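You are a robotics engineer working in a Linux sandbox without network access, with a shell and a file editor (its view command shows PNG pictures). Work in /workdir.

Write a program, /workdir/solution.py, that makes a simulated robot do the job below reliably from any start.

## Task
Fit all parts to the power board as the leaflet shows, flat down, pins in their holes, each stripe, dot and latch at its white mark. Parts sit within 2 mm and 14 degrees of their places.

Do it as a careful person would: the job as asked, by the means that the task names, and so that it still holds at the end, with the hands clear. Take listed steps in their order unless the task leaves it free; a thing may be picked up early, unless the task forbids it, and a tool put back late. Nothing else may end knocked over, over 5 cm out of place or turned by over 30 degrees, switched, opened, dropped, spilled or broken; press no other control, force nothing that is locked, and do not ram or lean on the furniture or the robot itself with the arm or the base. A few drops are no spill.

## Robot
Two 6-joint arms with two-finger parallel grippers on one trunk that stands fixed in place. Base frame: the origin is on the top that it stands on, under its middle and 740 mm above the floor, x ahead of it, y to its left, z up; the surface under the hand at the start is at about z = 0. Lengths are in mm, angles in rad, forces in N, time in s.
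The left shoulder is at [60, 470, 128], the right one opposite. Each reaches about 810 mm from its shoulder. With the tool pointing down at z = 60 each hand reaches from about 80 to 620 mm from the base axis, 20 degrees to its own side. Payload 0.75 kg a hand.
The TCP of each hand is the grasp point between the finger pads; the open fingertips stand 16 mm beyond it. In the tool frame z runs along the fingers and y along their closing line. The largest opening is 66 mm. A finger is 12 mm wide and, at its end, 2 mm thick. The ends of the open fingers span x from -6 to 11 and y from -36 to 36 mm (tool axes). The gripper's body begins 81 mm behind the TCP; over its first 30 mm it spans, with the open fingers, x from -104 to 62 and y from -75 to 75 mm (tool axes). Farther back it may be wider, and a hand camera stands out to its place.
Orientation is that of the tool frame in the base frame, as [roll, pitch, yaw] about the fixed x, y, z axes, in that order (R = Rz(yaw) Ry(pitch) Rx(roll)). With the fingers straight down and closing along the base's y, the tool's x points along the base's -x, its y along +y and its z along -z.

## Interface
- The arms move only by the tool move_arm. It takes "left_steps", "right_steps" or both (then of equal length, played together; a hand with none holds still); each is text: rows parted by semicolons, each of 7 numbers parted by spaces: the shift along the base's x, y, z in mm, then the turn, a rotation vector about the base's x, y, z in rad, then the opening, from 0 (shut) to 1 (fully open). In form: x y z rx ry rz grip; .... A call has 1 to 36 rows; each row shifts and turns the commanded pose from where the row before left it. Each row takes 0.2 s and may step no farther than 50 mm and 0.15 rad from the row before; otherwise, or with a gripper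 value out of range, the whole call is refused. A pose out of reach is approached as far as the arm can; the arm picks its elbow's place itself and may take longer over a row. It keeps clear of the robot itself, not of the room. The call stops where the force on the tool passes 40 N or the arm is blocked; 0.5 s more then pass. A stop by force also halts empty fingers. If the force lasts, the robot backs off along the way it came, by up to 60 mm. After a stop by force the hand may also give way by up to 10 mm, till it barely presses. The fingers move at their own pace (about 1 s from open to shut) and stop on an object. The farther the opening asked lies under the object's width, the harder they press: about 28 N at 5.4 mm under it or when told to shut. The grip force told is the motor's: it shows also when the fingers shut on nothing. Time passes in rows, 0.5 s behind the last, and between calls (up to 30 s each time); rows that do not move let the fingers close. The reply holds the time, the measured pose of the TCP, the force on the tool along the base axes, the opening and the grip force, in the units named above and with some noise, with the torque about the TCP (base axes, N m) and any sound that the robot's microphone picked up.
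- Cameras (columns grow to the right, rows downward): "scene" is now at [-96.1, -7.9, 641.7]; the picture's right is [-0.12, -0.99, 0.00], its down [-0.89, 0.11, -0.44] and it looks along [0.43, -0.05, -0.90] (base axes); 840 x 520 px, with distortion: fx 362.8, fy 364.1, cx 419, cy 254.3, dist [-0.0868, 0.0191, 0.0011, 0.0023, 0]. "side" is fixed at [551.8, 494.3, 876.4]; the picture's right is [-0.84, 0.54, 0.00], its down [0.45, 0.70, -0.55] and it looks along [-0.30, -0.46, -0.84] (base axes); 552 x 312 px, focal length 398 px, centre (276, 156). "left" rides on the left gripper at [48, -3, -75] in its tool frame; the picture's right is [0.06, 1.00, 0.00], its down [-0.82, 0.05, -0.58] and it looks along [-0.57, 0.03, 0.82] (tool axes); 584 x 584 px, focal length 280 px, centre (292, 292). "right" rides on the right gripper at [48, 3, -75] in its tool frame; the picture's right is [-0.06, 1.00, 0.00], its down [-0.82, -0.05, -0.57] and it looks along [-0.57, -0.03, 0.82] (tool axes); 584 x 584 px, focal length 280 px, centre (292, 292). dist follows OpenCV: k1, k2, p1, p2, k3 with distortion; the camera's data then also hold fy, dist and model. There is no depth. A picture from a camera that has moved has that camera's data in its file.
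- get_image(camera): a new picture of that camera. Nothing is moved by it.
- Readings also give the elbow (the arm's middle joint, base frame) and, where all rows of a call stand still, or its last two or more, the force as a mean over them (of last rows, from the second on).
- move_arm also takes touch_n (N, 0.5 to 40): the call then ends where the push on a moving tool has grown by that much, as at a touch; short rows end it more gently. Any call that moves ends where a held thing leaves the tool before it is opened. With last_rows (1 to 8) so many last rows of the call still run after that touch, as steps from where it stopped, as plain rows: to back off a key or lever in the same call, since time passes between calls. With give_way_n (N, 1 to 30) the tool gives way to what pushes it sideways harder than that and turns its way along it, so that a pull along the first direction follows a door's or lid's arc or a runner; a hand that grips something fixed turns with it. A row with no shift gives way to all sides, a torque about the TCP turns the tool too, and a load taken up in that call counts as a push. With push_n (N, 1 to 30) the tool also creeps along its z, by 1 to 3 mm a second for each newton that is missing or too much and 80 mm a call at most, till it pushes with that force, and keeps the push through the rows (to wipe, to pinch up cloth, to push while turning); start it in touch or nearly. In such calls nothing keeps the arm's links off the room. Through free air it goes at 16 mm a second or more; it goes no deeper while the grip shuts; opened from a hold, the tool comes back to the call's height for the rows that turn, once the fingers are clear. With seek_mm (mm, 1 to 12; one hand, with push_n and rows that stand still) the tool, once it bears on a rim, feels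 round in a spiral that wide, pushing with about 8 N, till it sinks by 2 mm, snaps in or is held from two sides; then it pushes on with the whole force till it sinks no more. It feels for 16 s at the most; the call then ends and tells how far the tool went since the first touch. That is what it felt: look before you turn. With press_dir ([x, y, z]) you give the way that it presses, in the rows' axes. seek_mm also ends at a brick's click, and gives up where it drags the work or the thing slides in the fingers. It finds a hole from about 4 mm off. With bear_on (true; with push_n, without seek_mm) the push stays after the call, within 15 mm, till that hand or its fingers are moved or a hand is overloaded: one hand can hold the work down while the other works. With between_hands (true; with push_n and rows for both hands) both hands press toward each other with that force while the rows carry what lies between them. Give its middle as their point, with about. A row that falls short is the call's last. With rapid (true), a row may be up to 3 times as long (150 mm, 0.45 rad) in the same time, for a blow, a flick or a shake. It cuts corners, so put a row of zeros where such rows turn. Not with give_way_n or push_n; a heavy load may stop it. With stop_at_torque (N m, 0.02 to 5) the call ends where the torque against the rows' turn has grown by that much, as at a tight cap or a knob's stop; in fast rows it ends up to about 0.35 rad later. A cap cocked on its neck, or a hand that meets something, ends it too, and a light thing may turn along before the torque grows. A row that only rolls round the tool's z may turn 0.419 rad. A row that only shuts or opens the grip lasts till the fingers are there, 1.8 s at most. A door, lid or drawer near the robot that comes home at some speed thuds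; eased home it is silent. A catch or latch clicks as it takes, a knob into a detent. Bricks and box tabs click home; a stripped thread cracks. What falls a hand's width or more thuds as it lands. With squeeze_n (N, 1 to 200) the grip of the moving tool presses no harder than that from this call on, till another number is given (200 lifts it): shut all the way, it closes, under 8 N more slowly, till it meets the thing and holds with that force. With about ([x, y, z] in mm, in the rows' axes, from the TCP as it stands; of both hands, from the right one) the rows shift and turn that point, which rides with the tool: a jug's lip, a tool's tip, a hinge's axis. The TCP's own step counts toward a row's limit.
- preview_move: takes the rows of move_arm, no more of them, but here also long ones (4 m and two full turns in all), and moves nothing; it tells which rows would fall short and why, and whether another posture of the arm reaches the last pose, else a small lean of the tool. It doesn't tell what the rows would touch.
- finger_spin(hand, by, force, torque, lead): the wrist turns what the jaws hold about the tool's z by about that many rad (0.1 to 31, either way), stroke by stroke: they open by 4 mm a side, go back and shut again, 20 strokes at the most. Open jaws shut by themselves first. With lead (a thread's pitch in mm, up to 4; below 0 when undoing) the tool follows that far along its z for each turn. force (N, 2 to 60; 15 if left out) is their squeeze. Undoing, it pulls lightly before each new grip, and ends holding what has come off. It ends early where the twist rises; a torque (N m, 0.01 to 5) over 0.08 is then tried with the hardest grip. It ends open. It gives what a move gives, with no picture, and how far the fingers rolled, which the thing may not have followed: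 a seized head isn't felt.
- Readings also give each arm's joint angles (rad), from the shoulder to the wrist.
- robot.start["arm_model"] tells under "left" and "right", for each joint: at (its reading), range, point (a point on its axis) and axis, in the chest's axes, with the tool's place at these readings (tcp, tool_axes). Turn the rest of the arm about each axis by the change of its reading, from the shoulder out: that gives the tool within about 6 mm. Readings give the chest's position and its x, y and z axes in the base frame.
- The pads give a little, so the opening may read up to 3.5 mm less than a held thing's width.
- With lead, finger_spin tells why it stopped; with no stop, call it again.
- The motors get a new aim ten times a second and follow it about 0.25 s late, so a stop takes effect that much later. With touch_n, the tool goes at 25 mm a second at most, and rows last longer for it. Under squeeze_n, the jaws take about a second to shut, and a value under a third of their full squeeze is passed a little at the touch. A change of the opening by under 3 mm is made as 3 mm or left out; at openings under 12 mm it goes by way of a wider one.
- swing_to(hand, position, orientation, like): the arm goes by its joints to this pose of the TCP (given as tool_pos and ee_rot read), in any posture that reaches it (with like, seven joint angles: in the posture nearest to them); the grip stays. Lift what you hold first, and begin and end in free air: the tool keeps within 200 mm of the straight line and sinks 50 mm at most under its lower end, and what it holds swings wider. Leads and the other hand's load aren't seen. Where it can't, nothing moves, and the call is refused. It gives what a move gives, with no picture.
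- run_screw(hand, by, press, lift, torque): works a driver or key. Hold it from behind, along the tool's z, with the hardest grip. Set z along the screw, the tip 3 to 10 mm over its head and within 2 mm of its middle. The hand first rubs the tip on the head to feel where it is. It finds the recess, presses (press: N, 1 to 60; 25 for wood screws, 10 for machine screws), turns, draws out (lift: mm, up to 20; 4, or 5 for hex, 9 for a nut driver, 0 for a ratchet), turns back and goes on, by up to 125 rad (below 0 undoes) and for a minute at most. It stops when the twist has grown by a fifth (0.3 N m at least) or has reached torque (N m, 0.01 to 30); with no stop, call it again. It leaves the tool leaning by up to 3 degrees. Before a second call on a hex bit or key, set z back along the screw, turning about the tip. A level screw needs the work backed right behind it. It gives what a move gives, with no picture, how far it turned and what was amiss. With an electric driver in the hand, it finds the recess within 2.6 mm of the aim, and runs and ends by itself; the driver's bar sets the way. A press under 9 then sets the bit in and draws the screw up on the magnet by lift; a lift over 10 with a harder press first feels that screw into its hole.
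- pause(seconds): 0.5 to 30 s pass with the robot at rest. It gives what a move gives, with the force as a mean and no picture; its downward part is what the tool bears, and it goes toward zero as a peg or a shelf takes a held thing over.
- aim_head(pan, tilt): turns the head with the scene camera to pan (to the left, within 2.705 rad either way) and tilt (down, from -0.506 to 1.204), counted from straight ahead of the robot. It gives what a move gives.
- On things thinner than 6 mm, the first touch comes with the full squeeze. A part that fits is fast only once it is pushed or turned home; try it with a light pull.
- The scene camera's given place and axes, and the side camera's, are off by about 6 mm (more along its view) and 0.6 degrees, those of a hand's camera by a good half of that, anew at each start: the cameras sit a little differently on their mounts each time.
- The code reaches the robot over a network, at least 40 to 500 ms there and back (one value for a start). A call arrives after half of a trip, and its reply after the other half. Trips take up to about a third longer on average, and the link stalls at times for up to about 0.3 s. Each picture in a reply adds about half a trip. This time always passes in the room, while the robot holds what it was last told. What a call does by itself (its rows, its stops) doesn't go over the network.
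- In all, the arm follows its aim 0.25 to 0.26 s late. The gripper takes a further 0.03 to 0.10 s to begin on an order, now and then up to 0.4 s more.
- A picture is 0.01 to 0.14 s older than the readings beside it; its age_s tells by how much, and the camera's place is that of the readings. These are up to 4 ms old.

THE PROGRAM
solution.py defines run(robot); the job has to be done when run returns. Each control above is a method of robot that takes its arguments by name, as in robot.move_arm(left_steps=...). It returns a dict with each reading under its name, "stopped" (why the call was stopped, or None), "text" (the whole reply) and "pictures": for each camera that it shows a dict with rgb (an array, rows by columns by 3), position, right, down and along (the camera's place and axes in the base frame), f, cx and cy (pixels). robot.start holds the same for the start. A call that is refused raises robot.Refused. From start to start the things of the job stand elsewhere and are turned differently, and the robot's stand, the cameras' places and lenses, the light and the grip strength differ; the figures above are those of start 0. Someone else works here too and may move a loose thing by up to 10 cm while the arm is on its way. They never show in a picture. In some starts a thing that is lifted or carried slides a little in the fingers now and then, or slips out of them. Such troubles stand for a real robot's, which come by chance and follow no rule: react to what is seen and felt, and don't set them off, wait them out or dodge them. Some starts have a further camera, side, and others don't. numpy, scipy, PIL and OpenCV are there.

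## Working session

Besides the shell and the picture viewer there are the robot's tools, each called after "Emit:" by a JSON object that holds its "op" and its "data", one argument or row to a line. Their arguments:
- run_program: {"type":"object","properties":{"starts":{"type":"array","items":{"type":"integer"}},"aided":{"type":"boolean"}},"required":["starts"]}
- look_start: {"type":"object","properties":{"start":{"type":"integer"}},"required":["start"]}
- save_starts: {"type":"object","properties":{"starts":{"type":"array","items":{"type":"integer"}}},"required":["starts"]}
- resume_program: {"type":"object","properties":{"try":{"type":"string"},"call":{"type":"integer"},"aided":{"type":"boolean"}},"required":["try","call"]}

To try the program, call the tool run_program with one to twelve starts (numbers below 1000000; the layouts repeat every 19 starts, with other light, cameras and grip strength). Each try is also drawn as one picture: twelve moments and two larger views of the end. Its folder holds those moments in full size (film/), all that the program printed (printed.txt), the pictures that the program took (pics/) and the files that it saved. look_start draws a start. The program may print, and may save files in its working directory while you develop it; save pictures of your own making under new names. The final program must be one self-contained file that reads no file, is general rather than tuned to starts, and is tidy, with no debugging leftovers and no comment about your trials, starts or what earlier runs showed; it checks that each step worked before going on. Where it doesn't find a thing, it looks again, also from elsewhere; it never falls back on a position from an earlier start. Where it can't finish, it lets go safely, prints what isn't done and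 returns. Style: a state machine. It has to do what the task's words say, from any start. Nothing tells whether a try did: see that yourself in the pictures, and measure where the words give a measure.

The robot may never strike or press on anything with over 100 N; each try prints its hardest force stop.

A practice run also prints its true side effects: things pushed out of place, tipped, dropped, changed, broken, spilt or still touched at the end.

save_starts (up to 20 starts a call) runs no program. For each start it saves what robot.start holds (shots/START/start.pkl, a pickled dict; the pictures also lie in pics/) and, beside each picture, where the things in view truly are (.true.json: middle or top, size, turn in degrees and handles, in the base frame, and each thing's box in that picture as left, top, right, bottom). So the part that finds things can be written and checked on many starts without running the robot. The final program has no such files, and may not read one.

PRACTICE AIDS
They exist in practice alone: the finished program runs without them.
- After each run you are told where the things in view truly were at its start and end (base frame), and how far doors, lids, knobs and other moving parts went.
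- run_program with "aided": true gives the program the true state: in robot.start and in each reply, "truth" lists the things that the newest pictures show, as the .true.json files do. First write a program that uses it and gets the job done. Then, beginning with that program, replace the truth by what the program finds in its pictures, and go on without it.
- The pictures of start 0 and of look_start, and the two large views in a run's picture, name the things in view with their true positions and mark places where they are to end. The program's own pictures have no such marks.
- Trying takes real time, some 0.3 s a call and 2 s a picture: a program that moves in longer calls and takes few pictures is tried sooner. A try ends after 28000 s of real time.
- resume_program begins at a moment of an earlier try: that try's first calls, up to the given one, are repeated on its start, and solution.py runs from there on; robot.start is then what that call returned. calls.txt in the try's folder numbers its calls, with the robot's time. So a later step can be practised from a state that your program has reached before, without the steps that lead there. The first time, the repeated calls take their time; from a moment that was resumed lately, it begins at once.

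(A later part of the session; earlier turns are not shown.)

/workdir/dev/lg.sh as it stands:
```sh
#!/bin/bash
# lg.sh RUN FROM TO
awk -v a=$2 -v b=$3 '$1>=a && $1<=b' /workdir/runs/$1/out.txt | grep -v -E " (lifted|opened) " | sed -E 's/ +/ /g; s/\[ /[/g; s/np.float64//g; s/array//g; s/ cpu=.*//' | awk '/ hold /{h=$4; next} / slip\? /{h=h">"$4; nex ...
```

View /workdir/tmp/end0.png

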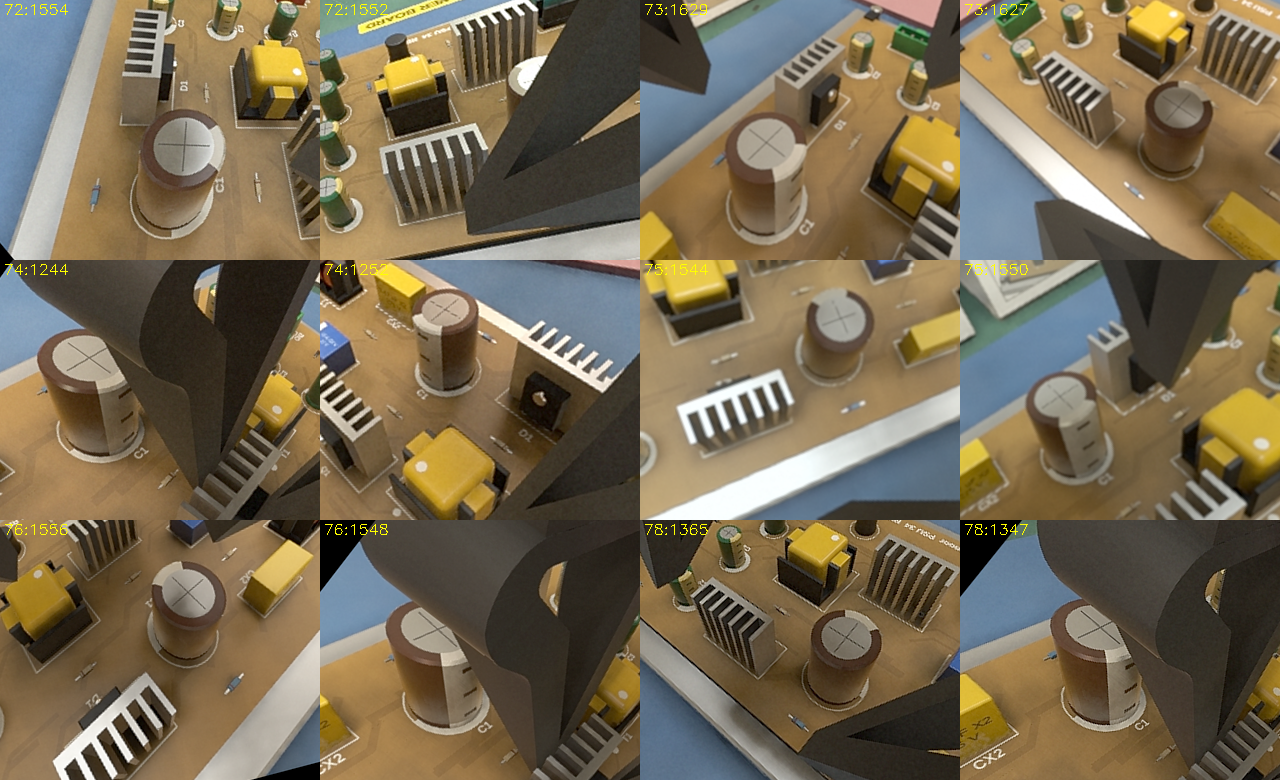

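View /workdir/tmp/end1.png

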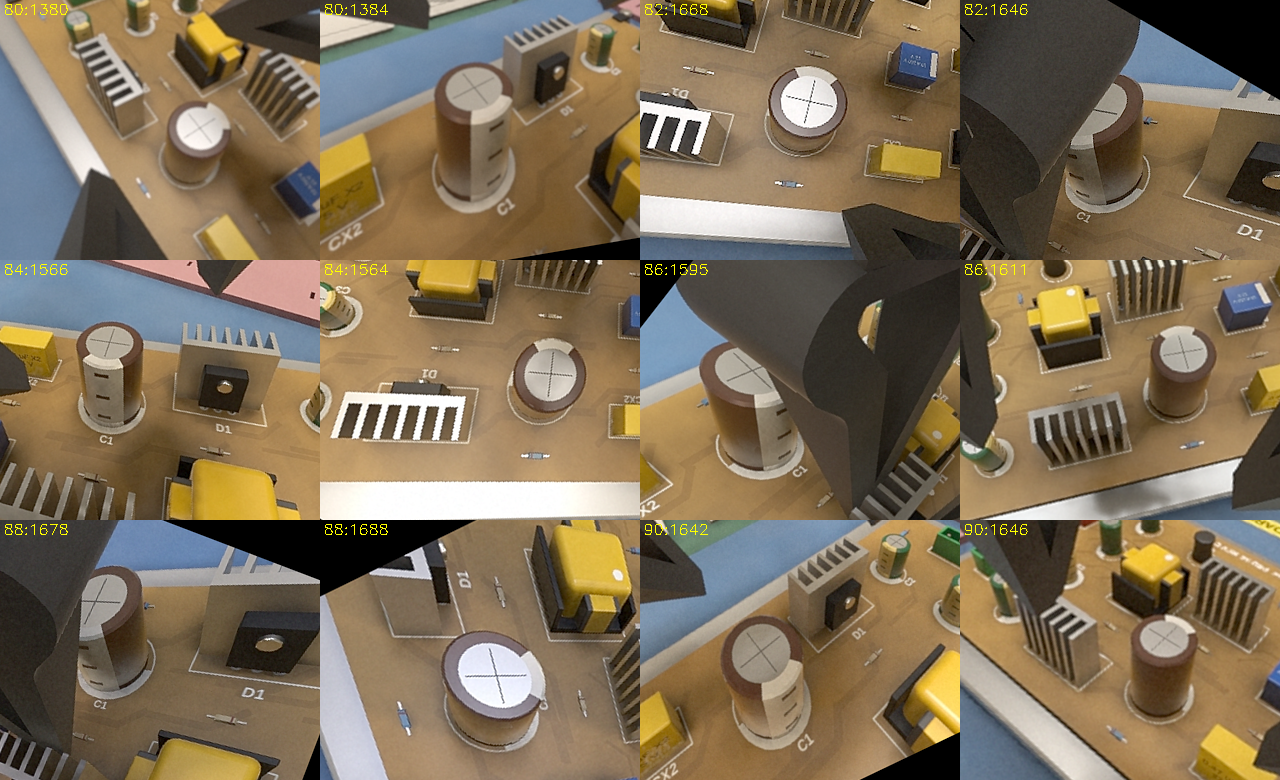

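```bash
cd /workdir/dev; bash lg.sh 028_start73 1095 1215 | head -70
```

```text
1095 sight q 2.5 [0.2 0.3 0. 0. -1.5 -0.2]
1097 sight q 2.3 [0. 0.2 0.1 0.1 -0.8 -0.2]
1099 arrived [0.9 1.7 0.2] [0.2 -0.2 -0.3] dz -0.7 [0.4 2.9 3.2]
1100 sight q 2.6 [0.1 0.3 0.1 -0. 0.7 -0.1]
1101 shut 23.4 of 24.7 28.5
draw_out 1102 draw 6.6 [2.8 4.7 -3.9] 23.4
lift 1104 spin 0 4.0 4.0
carry 1104 carry cost 4.0 rest 1 [265.3 -331.9 14. ]
stand 1106 miss [5.7 0.2 40.3 -0.2 -1.6 -0.5] [-6.1 -3.2 2.1] q 3.9 
1108 miss [-1.8 0.4 19.6 -0. -0.4 0. ] [1.2 0.3 2.9] q 3.9 
1110 miss [-1.2 0.7 7. 0.2 -0.3 0. ] [2.1 0.9 2.8] q 3.9 
1113 miss [-0.5 -1.5 -0.7 -0.1 0.8 -0. ] [-9.2 -3.1 7.6] q 3.9 
1113 in after 0 0 [0. 0. 0.]
choose examine C1 1124 examined bulk capacitor q 3.5 tilt 1 [265.9 -333.5 31.8] moved [0.6 -0.4 0.3] 5 s 2.9
grasp 1124 plan right cost 0.0 final open 35.7 closing [-0.1 -1. 0. ] tilt 1
1126 sight q 3.7 [0. -0.2 0. -0.2 0.1 -1. ]
1128 sight q 3.5 [-0. 0.3 0. -0. 0.1 0.2]
1130 arrived [-0.7 0.8 0.4] [-0.1 -0.2 0.1] dz -0.4 [0. 0.9 4.7]
1131 sight q 3.4 [-0.1 -0.1 -0. 0.1 0. -0.4]
1132 shut 23.4 of 24.7 29.5
draw_out 1133 draw 8.1 [0.2 0.4 -5.8] 23.4
lift 1135 spin 93 4.2 2.2
1135 respun
carry 1135 carry cost 0.0 final [397.3 -27.2 24. ]
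insert 1137 miss [-2.5 -1.6 37.9 -0.1 0.3 -2.4] [-10.2 -14.2 -2.5] q 1.9 32
1139 miss [1.1 1.1 15.3 -0.1 0. 0.2] [1.1 1.8 3.5] q 1.6 27
1141 miss [-0.4 -0.8 4.3 -0.6 0.4 0.3] [5.6 7.8 9.3] q 1.4 24
1144 miss [1.1 1.5 4.2 -0.3 0.1 0.2] [-4.3 -6.5 5.7] q 1.7 25
1146 miss [-0.3 -0.4 4.2 -0.7 0.5 0.3] [6.1 7.8 3.3] q 1.5 24
1146 trial failed
1148 miss [0.3 0.4 42.9 0.4 -0.5 0.3] [-0.2 0.5 -4.6] q 2.2>2.5 33
1150 miss [-0.2 2.3 25.4 0.9 -0.2 -1.3] [3.3 5.8 2.8] q 1.7 29
1152 miss [0.9 -2.2 5.1 0.5 0.3 -2.9] [3.8 7.5 3. ] q 1.4 24
1155 miss [3.5 1.5 3.6 0.9 -0.2 -2.5] [5.2 6.6 12.6] q 1.6 22
1157 miss [-1. -2. 4.3 0.1 0.1 -1.6] [3.2 3.6 1.8] q 1.3 24
1157 trial failed
1159 miss [-0.1 0.6 43.3 0.9 -0.4 -1.8] [-0.6 -0.4 -3.9] q 2.2>2.6 34
1161 miss [-0.1 -0.8 16.2 -0. -0.2 -0.8] [1.9 3.1 3.5] q 1.4 28
1163 miss [-0.1 2.5 10. 0.3 -0.2 -2.5] [2.2 0.9 3.6] q 1.7 26
1166 miss [-0.9 1.5 3.9 -0. -0.2 -0.5] [-5. -5.7 0.9] q 1.6 25
1168 miss [-0.7 0.6 4. -0. -0. -0.5] [5.4 8.5 7. ] q 1.5 25
1168 trial failed
1170 miss [3.2 -0.9 38.5 0.3 -0.5 -0.2] [0.6 0.8 -4.9] q 2.1>2.6 31
1172 miss [0.1 -1.2 17.6 0.1 -0.1 -0.5] [1.7 3.5 2.6] q 1.3 28
1174 miss [0. -0.9 9.9 0.3 -0. -0.5] [1.4 2.7 4.1] q 1.2 27
1177 miss [-1.2 -2.5 3.8 -0.4 0.2 -1. ] [-0.6 -1.3 1.9] q 1.2 24
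1179 miss [2.7 2.8 3.6 -0.1 0.2 -1. ] [-8.4 -12.7 4.3] q 1.7 23
1179 trial failed
1181 miss [4.7 5.3 40.7 0.3 -0.4 -7.5] [-3.9 -5.9 -5. ] q 2.4>2.6 34
1183 miss [0.1 -1.6 5.6 -0.5 0.4 -9.6] [9.9 15.6 -0.4] q 1.0 26
1185 miss [-1.7 -0.5 6.2 -0.5 0.4 -0.3] [1.8 1.9 -4.2] q 1.2 26
1188 miss [-1.6 1. 4. 0.2 -0.1 0.1] [8.4 11.2 5.3] q 1.4 24
1190 miss [0.3 2. 3.8 0.5 0.2 -0. ] [3. 5.7 3.3] q 1.5 23
1190 trial failed
1192 miss [5.4 2.5 46.6 1.4 -1.3 13.6] [-0.4 -0.5 -4.8] q 2.2>2.6 33
1194 miss [1.9 -0.7 18.9 0.1 -0.5 -0.8] [2.3 1.3 3.5] q 1.6 25
1196 miss [1.5 -0.7 8.4 0.1 -0.4 -1. ] [2.5 2.3 2.6] q 1.6 23
1199 miss [1. -1.1 3.6 -0.1 -0.4 -0.6] [-3.3 -4.1 1.5] q 1.6 20
1201 miss [1.3 0.3 3.5 -0.1 -0.4 -1.2] [-7.9 -13. 4. ] q 1.8 22
1201 trial failed
1202 SETBACK insert the pins did not drop in
recover 1204 spin -12 3.6 3.5
carry 1204 carry cost 3.0 final [397.7 -27.4 24. ]
insert 1206 miss [-1.1 0.5 42.8 0.1 0. 0.6] [-1.4 -1.4 -5.1] q 2.2 33
1208 miss [2.2 -1.6 12.5 -0.5 0.2 -1.4] [1.3 2.3 3.2] q 1.3 27
1210 miss [0.4 -0.2 5.7 -0.4 0.3 -0.7] [3.2 2.8 3.1] q 1.5 26
1213 miss [-0.2 -0.7 3.7 -0.7 0.4 -1. ] [-3.7 -5.1 2.2] q 1.2 24
1215 miss [0.7 1.9 3.5 -0.5 0.1 -4.8] [-4.1 -8.1 6.7] q 1.8 24
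1215 trial failed
```

```bash
cd /workdir/dev; bash lg.sh 028_start82 1085 1200 | head -50; for s in 72 73 74 75 76 78 80 82 84 86 88 90; do awk '/ == /{pl=$4; st=$3} /trial failed/{f[pl" "st]++} END{for(k in f) printf "%s:%d; ",k,f[k]; print ""}' ../runs/028_start$s/out.txt | sed "s/^/$s: /"; done
```

```text
1086 spin 0 4.2 4.2
carry 1086 carry cost 4.2 rest 1 [431.7 -218.5 14. ]
stand 1088 miss [0.1 -0.4 40.4 0.7 0.4 1.2] [-5.6 -5. 1.2] q 2.0 
1090 miss [-0.7 1.3 14.7 -0.4 0.3 -0.9] [1.7 0.5 2.4] q 3.0 
1092 miss [0.3 -1.5 8.6 -0.7 0.1 -0.8] [1.1 2.4 3.1] q 3.2 
1095 miss [1.5 0.6 -1.3 -0.8 0.1 -1.2] [-3.5 -4.8 5.6] q 3.5 
1095 in after 0 0 [0. 0. 0.]
choose examine C1 1106 examined bulk capacitor q 3.1 tilt 0 [432.5 -217. 31.5] moved [-0.9 -0.3 1.4] 4 s 2.8
grasp 1106 plan right cost 0.0 final open 35.7 closing [0.1 -1. 0. ] tilt 0
1108 sight q 2.1 [-0.2 0. 0. -0.1 0. 0.3]
1110 sight q 2.2 [0.1 -0.5 0. -0.1 0.1 0.1]
1112 arrived [-0.5 -0.9 -1. ] [0.1 -0.1 0. ] dz 1.0 [1.1 0.9 4.1]
1113 sight q 2.2 [0. 0.2 0. -0.1 0.1 0.7]
1114 shut 23.6 of 24.7 28.7
draw_out 1115 draw 8.4 [-1.1 0.2 -5.8] 23.6
lift 1117 spin 93 4.2 2.3
1117 respun
carry 1117 carry cost 0.0 final [387.2 -21.4 24. ]
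insert 1119 miss [-1.1 2. 39.7 1. 0.6 0.4] [-9.6 -14.1 -3.9] q 2.0 34
1121 miss [-1.3 -1.3 13.7 -0.1 -0. -1.7] [2.7 3.9 3.1] q 1.6 30
1123 miss [0.7 1.4 6.6 -0.4 0.3 -2.7] [-9.8 -13.3 -3. ] q 1.8 27
1126 miss [1. 1.5 2.8 -0.4 0.2 -2.4] [-3. -3.4 2.6] q 2.0 26
1128 miss [-0.4 -0.3 2.8 -0.3 0.3 -3.3] [3.1 4.7 2. ] q 1.6 25
1128 trial failed
1130 miss [1.1 0.6 40.1 -0.1 -0.1 0.9] [-0.4 -0.8 -4.3] q 2.0>2.5 33
1132 miss [1. 0.9 20.1 0.7 -0.2 -2.7] [9.8 13.7 0.4] q 1.7 30
1134 miss [-1.1 0.1 8.2 0.4 -0.1 -3. ] [11.2 13.9 0.5] q 1.5 28
1137 miss [-0.2 1.3 3. 1.1 -0.5 -3.5] [7.3 11.9 5.1] q 1.8 25
1139 miss [-0.3 -0.5 3.6 1.5 -0.7 -5.3] [3. 7. 2.] q 1.5 26
1139 trial failed
1141 miss [3.1 2.2 43.9 2.5 -1.4 -2.2] [7.1 9.7 -0.3] q 2.3>2.5 35
1143 miss [0.1 -2.1 18.2 0.3 0. -4.4] [-7.5 -10.9 -1.4] q 1.5 30
1145 miss [-0.4 0.6 7.9 -0.3 0.2 -4.1] [-8.5 -12.7 -1.2] q 1.6 28
1148 miss [0.8 4.7 3.1 -0.8 -0.2 -0.7] [7.4 9.6 11.4] q 1.9 23
1150 miss [-0.8 -0.1 3.7 -0.8 -0.2 -3.2] [2.8 5.5 1.3] q 1.6 26
1150 trial failed
1152 miss [0.5 -1.1 37.4 -0.5 -0.6 -3.8] [-1.1 -0.1 -6. ] q 1.8>2.4 33
1154 miss [1.3 0.6 20. 0.2 -0.4 -2.7] [1.8 2.4 3.4] q 1.6 30
1156 miss [-0.2 -3.1 3.6 -0.3 -0.1 -3.2] [3. 4.5 5. ] q 1.1 24
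1159 miss [1.5 0.6 3.4 -0.1 -0.1 -2.6] [3.3 3.8 12.1] q 1.6 24
1161 miss [-2.1 -1.5 3.8 -0.8 -0.1 -1.5] [-0.3 -2.4 0.7] q 1.0 24
1161 trial failed
1163 miss [-1.6 1.3 44.4 0.4 -0.5 -9.4] [-1.1 -2.3 -5.2] q 2.1>2.4 34
1165 miss [-0.5 1.3 22.7 0.6 -0.3 -1.9] [1.1 3. 3.2] q 1.9 27
1167 miss [-2.2 -1.6 4.4 0.2 -0.3 -2.8] [2.8 4.5 2.5] q 1.4 22
1170 miss [-1. 1.7 3.5 0.5 -0.4 -2.1] [-1. -2.5 7.6] q 1.8 22
1172 miss [-0.9 1.3 3.9 0.5 -0.3 -2.7] [1.4 2.8 3.9] q 1.7 22
1172 trial failed
1174 miss [1. 1.2 39.2 1.2 -0.6 10.4] [-1.2 -0.7 -5.2] q 2.4>2.4 31
1176 miss [0.6 -0.2 19.9 0. -0.2 -2.5] [-4.4 -6.9 -1.1] q 1.6 31
72: C5 stand:1; CX1 stand:1; C4 insert:1; C3 insert:1; L2 stand:4; D1 insert:1; 
73: C1 insert:12; C2 insert:1; C1 stand:6; C3 stand:1; T2 insert:1; CX1 insert:1; 
74: 
75: C1 insert:1; C2 insert:1; K1 insert:3; L2 stand:1; T2 insert:1; 
76: C5 stand:1; 
78: C1 insert:1; C2 insert:1; CN1 insert:3; L2 stand:1; 
80: 
82: C1 insert:12; L2 insert:1; C1 stand:6; D1 insert:1; 
84: K1 insert:1; Q1 insert:2; CX1 insert:1; C4 stand:1; C2 stand:2; 
86: C1 insert:1; L2 insert:1; CN2 stand:1; D1 insert:1; 
88: Q1 insert:2; C5 insert:1; C1 stand:3; T1 insert:1; C2 stand:2; 
90: C1 insert:1; K1 insert:1; L2 insert:2; C1 stand:6; CX1 insert:2; 
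```

```bash
cd /workdir; for d in runs/026_* runs/027_* runs/028_*; do awk -v d=$(basename $d) '/ == /{pl=$4; st=$3} / examined /{for(i=1;i<=NF;i++) if($i=="tilt") tilt=$(i+1)} / spin /{sp=$3" "$4" "$5} /respun/{printf "%s %s %s %s tilt %s spin %s ->", d,$1,pl,st,tilt,sp; w=1; f=0} w&&/trial failed/{f++} w&&/in after/{print " in after",f; w=0} w&&/SETBACK/{print " SETBACK",f; w=0} w&&/ == set_down/{print " setdown"; w=0}' $d/out.txt; done; cat dev/hv.py | head -30
```

```text
027_start70 1303 C3 lift tilt 1 spin 51 4.8 1.7 -> SETBACK 6
027_start70 1933 C1 recover tilt 90 spin 126 5.6 -6.3 -> in after 0
027_start71 1034 C2 recover tilt 1 spin 36 6.5 4.9 -> SETBACK 6
027_start71 1174 C2 recover tilt 1 spin -36 5.5 0.7 -> setdown
027_start71 1677 C3 lift tilt 89 spin -27 5.8 2.6 -> in after 0
027_start77 1332 C4 recover tilt 91 spin -18 5.9 4.2 -> SETBACK 6
028_start73 1135 C1 lift tilt 1 spin 93 4.2 2.2 -> SETBACK 6
028_start75 1125 C5 lift tilt 88 spin 21 5.8 3.5 -> in after 0
028_start82 1117 C1 lift tilt 0 spin 93 4.2 2.3 -> SETBACK 6
028_start84 915 C2 lift tilt 88 spin -114 6.4 -2.8 -> in after 2
028_start90 1338 C1 recover tilt 90 spin 51 4.6 -2.8 -> in after 0
"""hv.py RUN:n,n.. RUN:n.. : zoom on the held part (or its goal) in the view at call n; pins of the fit in cyan."""
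from rv import *
ims=[]; S0=int(os.environ.get('S0',230))
for arg in sys.argv[1:]:
  run,ns=arg.split(':'); run=run if '_' in run else os.environ.get('RUN','025')+'_start'+run; R,V=loadrun(run)
  for n in map(int,ns.split(',')):
    v=V[max(k for k in V if k<=n)]; r=[r for r in R if r[0]=='fit' and r[1]<=v.n and r[2][:5] in(' hold',' sigh')][-1]; kind,T,k=r[3]; st=state_at(R,n)[4]
    end=st['step']['end'] if st['step'] else T; mid=carry(T,shapes()[kind].middle*.6) if r[1]==v.n else end[:3,3]+6*EZ; c=v.project(mid); half=int((shapes()[kind].radius+6)*v.f/((mid-v.pose[:3,3])@v.pose[:3,2])); S=S0/(2*half)
    M=np.array([[-S,0,S0/2+S*c[0]],[0,-S,S0/2+S*c[1]]]); im=cv2.warpAffine(v.rgb[:,:,::-1],M,(S0,S0),flags=cv2.INTER_CUBIC)
    im=(255*(im/255.)**.65).astype(np.uint8); px=lambda P:(v.project(P)@M[:,:2].T+M[:,2])
    if r[1]==v.n:
        for p in px(carry(T,np.c_[PINS[kind],-4*np.ones(len(PINS[kind]))])): cv2.circle(im,tuple(p.astype(int)),2,(255,255,0),-1)
        for p in px(carry(T,shapes()[kind].lines(carry(inv(T),v.pose[:3,3]))[0][::2])): cv2.circle(im,tuple(p.astype(int)),0,(255,0,255),-1)
    cv2.putText(im,run[-2:]+':'+str(v.n),(3,14),0,.5,(0,255,255)); ims.append(im)
mont(ims,'/workdir/tmp/a.png',int(os.environ.get('COLS',8)),False)
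```

```bash
cd /workdir/dev; bash lg.sh 028_start90 1225 1400 | grep -v " miss " | head -60; bash lg.sh 028_start73 1200 1400 | grep -v -E " miss |sight|arrived" | head -50
```

```text
1227 examined bulk capacitor q 3.5 tilt 107 [517.6 208.9 18. ] moved [-2. 1.4 -7.7] 39 s 3.0
grasp 1227 plan left cost 8.1 rest 0 open 35.7 closing [-1. -0.2 0. ] tilt 13
1229 sight q 3.6 [0.3 0. -0.1 4.5 -0.2 -1.9]
1231 sight q 3.6 [0.6 0.2 -0. -3.2 0. -1.2]
1233 arrived [-0.2 -0.4 2.3] [0.2 0.9 -0. ] dz -2.2 [-7.8 5.8 -0.1]
1234 sight q 3.6 [0.4 -0.2 0.1 -1.1 0.2 0.7]
1235 shut 23.4 of 24.7 33.0
draw_out 1236 draw 5.1 [0.9 -0.9 -5.3] 23.4
lift 1238 spin 0 0.0 0.0
carry 1238 carry cost 7.9 rest -0 [316.8 171.3 26.3]
1245 down [1.6 -0.7 0.4 -1. 0.5 0.7] [2.4 1.3 8.7]
choose examine C1 1256 examined bulk capacitor q 3.3 tilt 90 [313.4 154.2 26.9] moved [-0. 1.2 -0.4] 48 s 2.9
grasp 1256 plan right cost 4.7 rest 1 open 35.6 closing [0.5 0.9 0. ] tilt 46
1258 sight q 2.1 [-0.6 0.3 0. -0.1 -0.7 0.5]
1260 sight q 1.8 [0.2 0.1 0.1 0.6 1.7 -0.5]
1262 arrived [5.5 -0.6 3.2] [-0.7 0.4 0. ] dz -6.1 [-3.7 -12.1 3.3]
1263 sight q 1.3 [-0.1 0.1 0. 0.1 -0.4 0.2]
1264 shut 23.3 of 24.6 32.5
draw_out 1265 draw 6.9 [2.4 3.5 -3.9] 23.3
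lift 1267 spin 48 3.4 -1.1
carry 1267 carry cost 3.8 rest 1 [433.9 -331.4 14. ]
1278 trial failed
1289 trial failed
1300 trial failed
1311 trial failed
1324 trial failed
1335 trial failed
1336 SETBACK stand the pins did not drop in
recover 1338 spin 51 4.6 -2.8
1338 respun
carry 1338 carry cost 3.9 rest 1 [263.9 -329.9 14. ]
1347 in after 0 0 [0. 0. 0.]
choose resurvey 1381 station moved [-0.2 -0.1 -0.2]
survey 1383 slits [-0.4 -0.2] 0.25 0.40
1383 slits [0.8 -0.3] -0.03 0.38
choose examine C1 1390 examined bulk capacitor q 3.5 tilt 0 [263.6 -329.4 31.7] moved [2.3 -0.5 0.1] 4 s 2.8
grasp 1390 plan right cost 0.0 final open 35.7 closing [-0.6 0.8 0. ] tilt 0
1392 sight q 3.9 [0.1 -0.5 0. -0.1 0. -3.1]
1394 sight q 3.9 [-0. 0.4 0. -0.1 0. 0.2]
1396 arrived [-0.4 -0.3 -0.2] [-0.1 -0.1 -0.2] dz 0.2 [1.8 1. 4.3]
1397 sight q 3.9 [-0.1 -0.1 0. 0.1 0. -0.2]
1398 shut 23.1 of 24.7 33.1
draw_out 1399 draw 8.6 [-0.7 -0.7 -6.2] 23.1
lift 
1201 trial failed
1202 SETBACK insert the pins did not drop in
recover 1204 spin -12 3.6 3.5
carry 1204 carry cost 3.0 final [397.7 -27.4 24. ]
1215 trial failed
1226 trial failed
1237 trial failed
1248 trial failed
1259 trial failed
1270 trial failed
1271 SETBACK insert the pins did not drop in
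recover 1273 spin 0 3.7 3.7
carry 1273 carry cost 3.0 rest 1 [435.3 -333.4 14. ]
1284 trial failed
1295 trial failed
1306 trial failed
1317 trial failed
1328 trial failed
1339 trial failed
1340 SETBACK stand the pins did not drop in
recover 1342 spin -69 2.1 -2.5
carry 1342 carry cost inf final [397.9 -27.1 24. ]
1348 down [1.6 -0.5 3.2 -0.3 -0.5 2.1] [-4.5 -1.3 18.5]
choose resurvey 1381 station moved [0. 1. 0.]
survey 1383 slits [1.1 0.1] -0.06 0.36
1383 slits [0.1 -0.3] -0.26 0.42
choose examine C1 1390 examined bulk capacitor q 3.5 tilt 20 [263.4 -326.1 35.1] moved [-3.8 6.7 0.2] 68 s 2.9
grasp 1390 plan right cost 0.0 final open 35.6 closing [0. 1. 0.] tilt 20
1398 shut 23.8 of 24.5 29.2
draw_out 1399 draw 8.2 [0.1 -0.6 -5.9] 23.8
lift 
```

```bash
cd /workdir; for d in runs/027_* runs/028_*; do awk -v d=$(basename $d) '/ == /{pl=$4; st=$3} / examined /{for(i=1;i<=NF;i++) if($i=="tilt") tilt=$(i+1)} / spin /{if(w) print " ?"; w=0; if($3>14||$3<-14){printf "%s %s %s %s tilt %s spin %s %s %s", substr(d,3,1) substr(d,10),$1,pl,st,tilt,$3,$4,$5; w=1; f=0}} w&&/respun/{printf " RESPUN"} w&&/trial failed/{f++} w&&/in after/{print " -> in after",f; w=0} w&&/SETBACK/{print " -> SETBACK",f; w=0} w&&/ == set_down/{print " -> setdown"; w=0}' $d/out.txt; done | grep -v setdown | awk '$8>1.5' | sort -k6,6n | awk '{print}' | cut -c1-90
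```

```text
882 1117 C1 lift tilt 0 spin 93 4.2 2.3 RESPUN -> SETBACK 6
770 1303 C3 lift tilt 1 spin 51 4.8 1.7 RESPUN -> SETBACK 6
771 1034 C2 recover tilt 1 spin 36 6.5 4.9 RESPUN -> SETBACK 6
873 1135 C1 lift tilt 1 spin 93 4.2 2.2 RESPUN -> SETBACK 6
876 1246 C5 lift tilt 1 spin 15 4.2 3.5 -> in after 0
880 970 C4 lift tilt 1 spin 18 0.6 0.2 -> in after 0
875 1125 C5 lift tilt 88 spin 21 5.8 3.5 RESPUN -> in after 0
770 1864 C1 lift tilt 90 spin 126 3.4 -4.5 -> SETBACK 6
770 1933 C1 recover tilt 90 spin 126 5.6 -6.3 RESPUN -> in after 0
890 1267 C1 lift tilt 90 spin 48 3.4 -1.1 -> SETBACK 6
890 1338 C1 recover tilt 90 spin 51 4.6 -2.8 RESPUN -> in after 0
759 967 C5 lift tilt 91 spin 24 2.0 0.6 -> in after 5
```

```bash
cd /workdir; for d in runs/027_* runs/028_*; do awk -v d=$(basename $d) '/ == /{pl=$4; st=$3} / examined /{for(i=1;i<=NF;i++) if($i=="tilt") tilt=$(i+1)} / spin /{if(w) print " ?"; w=0; if($3>14||$3<-14){printf "%s %s %s %s tilt %s spin %s %s %s", substr(d,3,1) substr(d,10),$1,pl,st,tilt,$3,$4,$5; w=1; f=0}} w&&/respun/{printf " RESPUN"} w&&/trial failed/{f++} w&&/in after/{print " -> in after",f; w=0} w&&/SETBACK/{print " -> SETBACK",f; w=0} w&&/ == set_down/{print " -> setdown"; w=0}' $d/out.txt; done | awk '$8<0 || /setdown/' | sort -k6,6n | cut -c1-90; cd dev; export PYTHONPATH=.:../tmp:$PYTHONPATH; RUN=028 COLS=6 S0=200 python3 hv.py 73:1135 82:1117 90:1267,1338 75:1125 84:915
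```

```text
764 1242 C1 lift tilt 0 spin -42 4.1 2.8 -> in after 1
771 1451 C3 recover tilt 0 spin -15 6.1 5.6 -> SETBACK 6
771 1520 C3 recover tilt 0 spin -18 5.9 5.4 -> SETBACK 6
882 1186 C1 recover tilt 0 spin -78 2.1 -2.7 -> SETBACK 6
882 1255 C1 recover tilt 0 spin -66 2.2 -1.9 -> SETBACK 6
882 1324 C1 recover tilt 0 spin -69 2.0 -2.7 -> setdown
770 1376 C3 recover tilt 1 spin -42 3.3 1.5 -> SETBACK 6
770 1445 C3 recover tilt 1 spin -39 2.7 0.7 -> SETBACK 6
770 1514 C3 recover tilt 1 spin -45 2.0 0.1 -> setdown
771 1103 C2 recover tilt 1 spin -15 6.8 6.7 -> SETBACK 6
771 1174 C2 recover tilt 1 spin -36 5.5 0.7 RESPUN -> setdown
873 1037 C5 lift tilt 1 spin -21 1.0 0.6 -> in after 0
873 1342 C1 recover tilt 1 spin -69 2.1 -2.5 -> setdown
876 924 C2 lift tilt 1 spin -30 3.7 2.3 -> in after 0
770 446 L2 recover tilt 72 spin -15 0.5 0.5 -> SETBACK 6
770 532 L2 recover tilt 72 spin 24 1.1 0.7 -> setdown
884 915 C2 lift tilt 88 spin -114 6.4 -2.8 RESPUN -> in after 2
771 1677 C3 lift tilt 89 spin -27 5.8 2.6 RESPUN -> in after 0
779 417 L2 recover tilt 89 spin -24 5.8 3.7 -> SETBACK 5
873 911 C4 lift tilt 90 spin -18 5.1 4.1 -> in after 0
769 1040 C2 lift tilt 91 spin -18 2.5 1.0 -> in after 0
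777 1332 C4 recover tilt 91 spin -18 5.9 4.2 RESPUN -> SETBACK 6
777 1401 C4 recover tilt 91 spin -15 6.8 6.0 -> setdown
777 423 L2 recover tilt 91 spin -33 3.0 0.5 -> setdown
```

View /workdir/tmp/a.png

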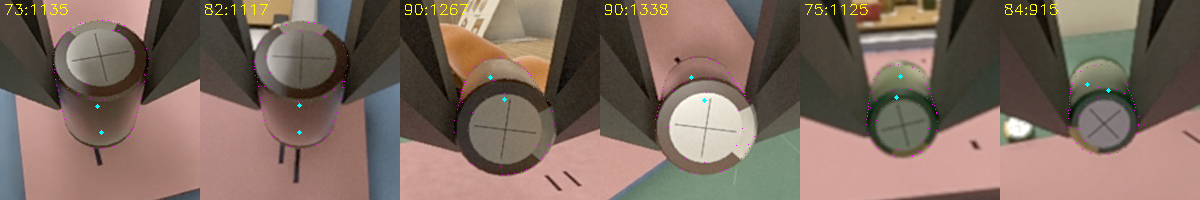

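```bash
cd /workdir/dev; f(){ echo "--- $1"; bash lg.sh 028_start$1 $2 $3 | grep -v " miss " | cut -c1-150; echo; }; f 78 960 1010; f 86 850 905; f 88 1305 1350; f 76 250 330;  f 84 385 425; f 75 815 860
```

```text
--- 78
check 966 CHECK C5 q 2.6 tight 2.6 [0.3 0.4 -0. 0. 0. -6. ] [0.2 0.5 -0.1 0.3 0.5 -6.7] s 2.9 3.0
choose examine C1 973 examined bulk capacitor q 3.1 tilt 88 [497.4 351.3 11.7] moved [0.3 0.3 -0.4] 2 s 3.0
973 cloth 178
grasp 973 plan left cost 12.6 rest 0 open 51.0 closing [0.1 0.2 -1. ] tilt 17
975 sight q 3.2 [-0.3 0.7 0. 2.7 1. -1.6]
977 sight q 3.2 [0. 0.4 0. 1.3 0.4 -0.7]
979 arrived [0.1 0.1 -0.1] [0.2 0.1 -0.2] dz 0.0 [1.6 -0.5 3.2]
980 sight q 3.0 [0.2 0.1 0. 1.1 0.3 0.2]
981 shut 0.0 of 39.9 23.8
981 SETBACK grasp the fingers shut on nothing
recover search 989 found bulk capacitor [('bulk ca', (3.1), ([501., 370., 9.]))]
choose examine C1 996 examined bulk capacitor q 3.2 tilt 90 [501.2 369.5 12.2] moved [-0.3 -0.3 3.5] 150 s 3.1
996 cloth 363
grasp 996 plan left cost 10.2 rest -0 open 50.6 closing [0. 0. -1.] tilt 3
998 sight q 3.4 [0.2 0.2 0. 1.3 1.4 -1.4]
1000 sight q 3.3 [0.1 -0. 0. 0.6 0.6 -0. ]
1002 arrived [-0.3 0.7 -0.3] [-0.2 -0.1 0. ] dz 0.3 [3. -0.7 3.8]
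1003 sight q 3.1 [0.5 0.1 0. -2. -2. 0.9]
1004 shut 35.0 of 39.9 32.9
draw_out 1005 draw 7.4 [-1.1 -0.1 -5.3] 35.0
lift 1007 spin 0 0.0 0.0
carry 1007 carry cost 7.3 rest 0 [290.4 203.2 26.3]

--- 86
check 855 CHECK T2 q 4.0 tight 4.0 [0.3 -0.7 0.1 0. 0. -0. ] [0.4 -0.7 0.6 1.6 -0.8 -0.2] s 2.8 2.8
choose examine C2 862 examined small capacitor q 4.1 tilt 93 [448.6 -62.1 14.9] moved [-0.3 -0.4 1.5] 6 s 3.1
grasp 862 plan right cost 11.8 rest 0 open 35.7 closing [-0.3 -0.1 1. ] tilt 22
864 sight q 4.4 [-0.6 0.3 -0. -0.6 -0.5 -1.9]
866 sight q 4.6 [-0. -0.1 0. -0.1 -0. -0. ]
868 arrived [1.2 0. 0.1] [0.6 -0.7 0. ] dz 0.3 [1.4 2.1 3.5]
869 sight q 4.6 [-0.1 -0.2 0. -0.4 -0.3 -0.2]
870 shut 0.0 of 25.0 25.9
870 SETBACK grasp the fingers shut on nothing
recover search 878 found small capacitor [('small c', (3.5), ([476., -113., 6.]))]
choose examine C2 884 examined small capacitor q 3.8 tilt 88 [476.2 -113.2 7. ] moved [0.6 -0.1 0.8] 53 s 2.9
grasp 884 plan right cost 13.8 rest 0 open 36.3 closing [-0.2 0.1 -1. ] tilt 19
886 sight q 3.8 [0.2 0.5 -0. 0. 0.1 0. ]
888 sight q 3.3 [0.1 -0.6 -0. 0.3 1.2 0.1]
890 arrived [0.2 -0.5 1.1] [-0.5 0.8 -0.1] dz -0.9 [-6.6 -7.5 0.2]
891 sight q 2.6 [0.2 0.5 0. 0.7 2.6 -3. ]
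892 shut 19.8 of 25.0 33.2
draw_out 893 draw 7.9 [4.5 4.5 -2.2] 19.8
lift 895 spin 0 0.0 0.0
carry 895 carry cost 9.1 rest 0 [201.2 -188.6 20.3]
901 down [1.4 1.1 -0.6 -0.8 -0.4 -0.5] [0.6 0. 11.5]
choose examine C2 

--- 88
1311 examined bulk capacitor q 3.0 tilt 88 [478.2 322. 12.9] moved [0.8 0. -0.2] 9 s 2.5
1311 cloth 1262
grasp 1311 plan left cost 11.1 rest 0 open 50.2 closing [0.1 -0.1 1. ] tilt 11
1313 sight q 3.4 [-0.2 0.3 -0. -0. -0.6 0.9]
1315 sight q 3.3 [-0. -0.1 -0. -0.1 -1. -0.2]
1317 arrived [0.3 0.9 0.7] [-0.2 -0. 0.2] dz -0.5 [0.9 -1. 3.4]
1318 sight q 3.2 [0.1 0.2 0. 0.1 1.8 0.4]
1319 shut 39.5 of 39.9 23.9
1323 SETBACK grasp the fingers have caught something else
recover choose examine C1 1330 examined bulk capacitor q 3.2 tilt 88 [477.6 323.5 13. ] moved [0.1 -1.6 0.8] 8 s 2.9
1330 cloth 1286
grasp 1330 plan left cost 10.5 rest 0 open 41.3 closing [0.6 0.7 0.2] tilt 20
1332 sight q 3.4 [0.1 0.1 0. -0.2 -3.8 0.6]
1334 sight q 3.4 [0.3 -0.2 -0. -0. -1.4 0.2]
1336 arrived [-0. -0.4 -0.6] [-0.1 0. 0. ] dz 0.6 [0.6 -0.1 3.3]
1337 sight q 3.5 [0. 0.1 0. -0.1 -0.6 -0.4]
1338 shut 23.5 of 24.7 23.8
draw_out 1339 draw 10.8 [2.7 -2.8 -3.1] 23.5
lift 1341 spin 0 0.0 0.0
carry 1341 carry cost 7.8 rest -0 [319.6 174.9 26.3]
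1348 down [0.2 -0.4 -0. -0.3 -0.1 0.4] [0.2 -0.6 5. ]

--- 76
252 down [-2.2 1.2 -0.1 0.1 0.3 0.3] [0.8 2.3 7.2]
choose examine CN3 262 examined backlight connector q -1.6 tilt 94 [332.3 -186.6 19.3] moved [13.2 -19.6 -1.6] 37 s -0.4
shun search 268 found backlight connector [('backlig', (3.2), ([175., -85., 15.]))]
choose examine CN3 274 examined backlight connector q -1.3 tilt 96 [156.2 -54.1 15.6] moved [-18.6 31.2 0.6] 76 s 1.8
276 examined backlight connector q -1.5 tilt 93 [157.6 -49. 14.6] moved [-17.1 36.3 -0.4] 157 s 1.4
shun search 282 found backlight connector [('backlig', (4.6), ([201., -29., 13.]))]
choose examine CN3 288 examined backlight connector q 4.3 tilt 91 [201.3 -29.6 13.1] moved [0.2 -0.2 -0.2] 2 s 2.9
grasp 288 plan right cost 17.6 rest 0 open 31.4 closing [1. -0.1 -0.1] tilt 6
290 sight q 4.7 [-0.1 0.1 0. -0. 0. 0.7]
292 sight q 4.4 [-0.1 -0. 0. 0. -0. -0.1]
294 arrived [0.8 -0.7 -1. ] [-0. -0. -0.] dz 1.0 [0.4 1.8 2.7]
295 sight q 4.5 [0.4 -0.4 -0. 0. -0. 0.6]
296 shut 18.9 of 19.9 32.8
draw_out 297 draw 7.9 [0.5 -0.6 -5.1] 18.9
lift carry 299 carry cost 10.8 rest 0 [314.2 -168. 18.9]
305 down [2.1 -2.8 -0.3 -0. 0.5 0.8] [1.4 0.5 4.4]
choose examine CN3 315 examined backlight connector q 4.6 tilt 91 [322.2 -170.7 18.8] moved [-0.7 0.2 0.7] 1 s 2.6
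grasp 315 plan right cost 8.4 rest 1 open 30.9 closing [1. -0. 0.] tilt 41
317 sight q 5.2 [0.2 0. 0. -0. -0. 0.8]
319 sight q 5.0 [0. 0.3 0. -0. 0. -0.5]
321 arrived [0.5 1.4 -2.8] [-0.2 -0.1 0.2] dz 2.4 [0.3 0.9 10.3]
322 sight q 5.2 [-0.1 -0.1 0. -0. 0.1 0.2]
323 shut 18.9 of 19.9 33.1
draw_out 324 draw 7.4 [-1.2 0.4 -4.9] 18.9
lift carry 326 carry cost 10.8 rest 0 [227.6 -203.8 18.9]

--- 84
check 391 CHECK L2 q 1.7 tight 1.7 [0.6 -0.9 -0. 0. -0. 0.2] [0.5 -1.3 -0.2 0.2 2.4 91.6] s 2.9 3.0
choose examine K1 398 examined relay q -3.3 tilt 37 [33.6 55.9 22.2] moved [-16.9 -18.2 9.8] 60 s -0.8
shun search 404 found relay [('relay', (4.3), ([3., 116., 9.]))]
choose examine K1 410 examined relay q 4.1 tilt 91 [2.9 116.5 8.3] moved [-0.1 -0. -0.4] 2 s 3.3
grasp 410 plan left cost 11.8 rest 0 open 32.6 closing [0.1 0. 1. ] tilt 49
412 sight q 4.1 [0. 0.4 -0. -0.1 -0.1 -0.8]
414 sight q 4.1 [-0.6 -0.2 -0. 0. -0.1 1.4]
417 arrived [-0.3 -0.5 0.2] [0.7 0. 0.1] dz 0.1 [0.9 -2.4 2.6]
418 sight q 4.5 [0.8 -0.2 -0.1 -0.1 -0.1 0.1]
419 shut 18.4 of 19.9 33.0
draw_out 420 draw 8.7 [-1. 0.1 -5.6] 18.4
lift carry 422 carry cost 7.9 rest 0 [217.8 208.9 23.3]

--- 75
819 down [0.1 0. -0.4 -0.3 -0.2 -0. ] [1.3 0.3 9.3]
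choose examine C2 829 examined small capacitor q -3.2 tilt 21 [199.3 -202. 23.7] moved [-10.8 -18. 3.8] 154 s -0.3
shun search 835 found small capacitor [('small c', (3.8), ([204., -146., 20.]))]
choose examine C2 841 examined small capacitor q 3.7 tilt 91 [204.2 -145.7 19.9] moved [0.5 0.2 0.4] 8 s 3.1
grasp 841 plan right cost 6.8 rest 1 open 23.6 closing [1. 0.2 0. ] tilt 41
843 sight q 4.0 [-0.3 0.1 -0. -2.1 -0.4 -0.3]
845 sight q 4.3 [-0.2 -0.2 0. -2.2 -0.4 0.1]
847 arrived [-0.6 -0.8 -0.6] [0. 0.2 0.3] dz 0.9 [1.7 -0.2 3.5]
848 sight q 3.9 [-0.6 0. 0. -0.7 -0.1 0.1]
849 shut 11.5 of 12.6 32.9
draw_out 850 draw 9.1 [-1. -0.2 -4.5] 11.5
lift 852 spin 0 5.5 5.5
carry 852 carry cost 3.7 rest 1 [225.3 -278.7 14. ]
```

```bash
cd /workdir/dev; export PYTHONPATH=.:../tmp:$PYTHONPATH; awk '$1>=228 && $1<=262' ../runs/028_start76/out.txt | sed -E 's/ +/ /g; s/\[ /[/g' | cut -c1-150 | grep -v -E "hold|sight"; python3 rv.py 028_start76 half 249 258 260 262 264 266 268 270
```

```text
229 CHECK CN2 q 3.8 tight 3.8 [0.3 0.4 -0. -0. -0. 0.2] [0.3 0.1 -0.1 -4.6 -0.6 -0.2] s 3.0 2.9
229 == choose CN2 t=424 cpu=79 real=966
229 == examine CN3 t=424 cpu=79 real=966
235 examined backlight connector q 4.6 tilt 72 [89.9 -184. 6.8] moved [-0. 0.1 0.4] 5 s 3.0
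235 == grasp CN3 t=438 cpu=80 real=984
235 plan right cost 14.7 rest 0 open 28.3 closing [-0. 0.3 1. ] tilt 39
241 arrived [-1.4 -1.8 1.6] [-0.4 0.3 0.6] dz -2.1 [-3.9 -6.1 2.5]
243 shut 13.1 of 17.0 32.8
243 == draw_out CN3 t=452 cpu=80 real=1001
244 draw 7.7 [0.3 0. -5.4] 13.1
244 == lift CN3 t=453 cpu=80 real=1003
246 slip? s 0.8 2.6 q 4.0 gain 2.08 depth 0.2 [1.1 -1.6 0.3 -1.1 15.6 0.2] TAKEN
246 == carry CN3 t=455 cpu=81 real=1008
246 carry cost 11.4 rest 0 [324.4 -173.8 21. ]
247 == set_down CN3 t=459 cpu=81 real=1013
248 slip? s 0.9 2.8 q 3.4 gain 2.29 depth 1.8 [-2.3 -0. 0.9 0.2 1. -0.3] TAKEN
248 miss [1.8 -1.1 37.6 -1. 0.7 0.2] [-8. -7.4 -1. ]
250 miss [-0.9 -0.1 13.6 -0.1 0.2 -0.1] [0.5 0.5 3.6]
252 down [-2.2 1.2 -0.1 0.1 0.3 0.3] [0.8 2.3 7.2]
254 opened 1.9 [-2.5 2.3 0.2] [-0.6 3.2 7.5] [-1. 1. 1. -0.3 -0.5 0. ]
255 lifted [3.3 -2.1 0.2 -0.2 -0.4 -0. ]
256 lifted [2.6 -1.5 0. -0.2 -0.5 -0. ]
256 == choose CN3 t=472 cpu=81 real=1037
256 == examine CN3 t=472 cpu=81 real=1037
262 examined backlight connector q -1.6 tilt 94 [332.3 -186.6 19.3] moved [13.2 -19.6 -1.6] 37 s -0.4
262 == shun CN3 t=481 cpu=82 real=1052
262 == search CN3 t=481 cpu=82 real=1052
```

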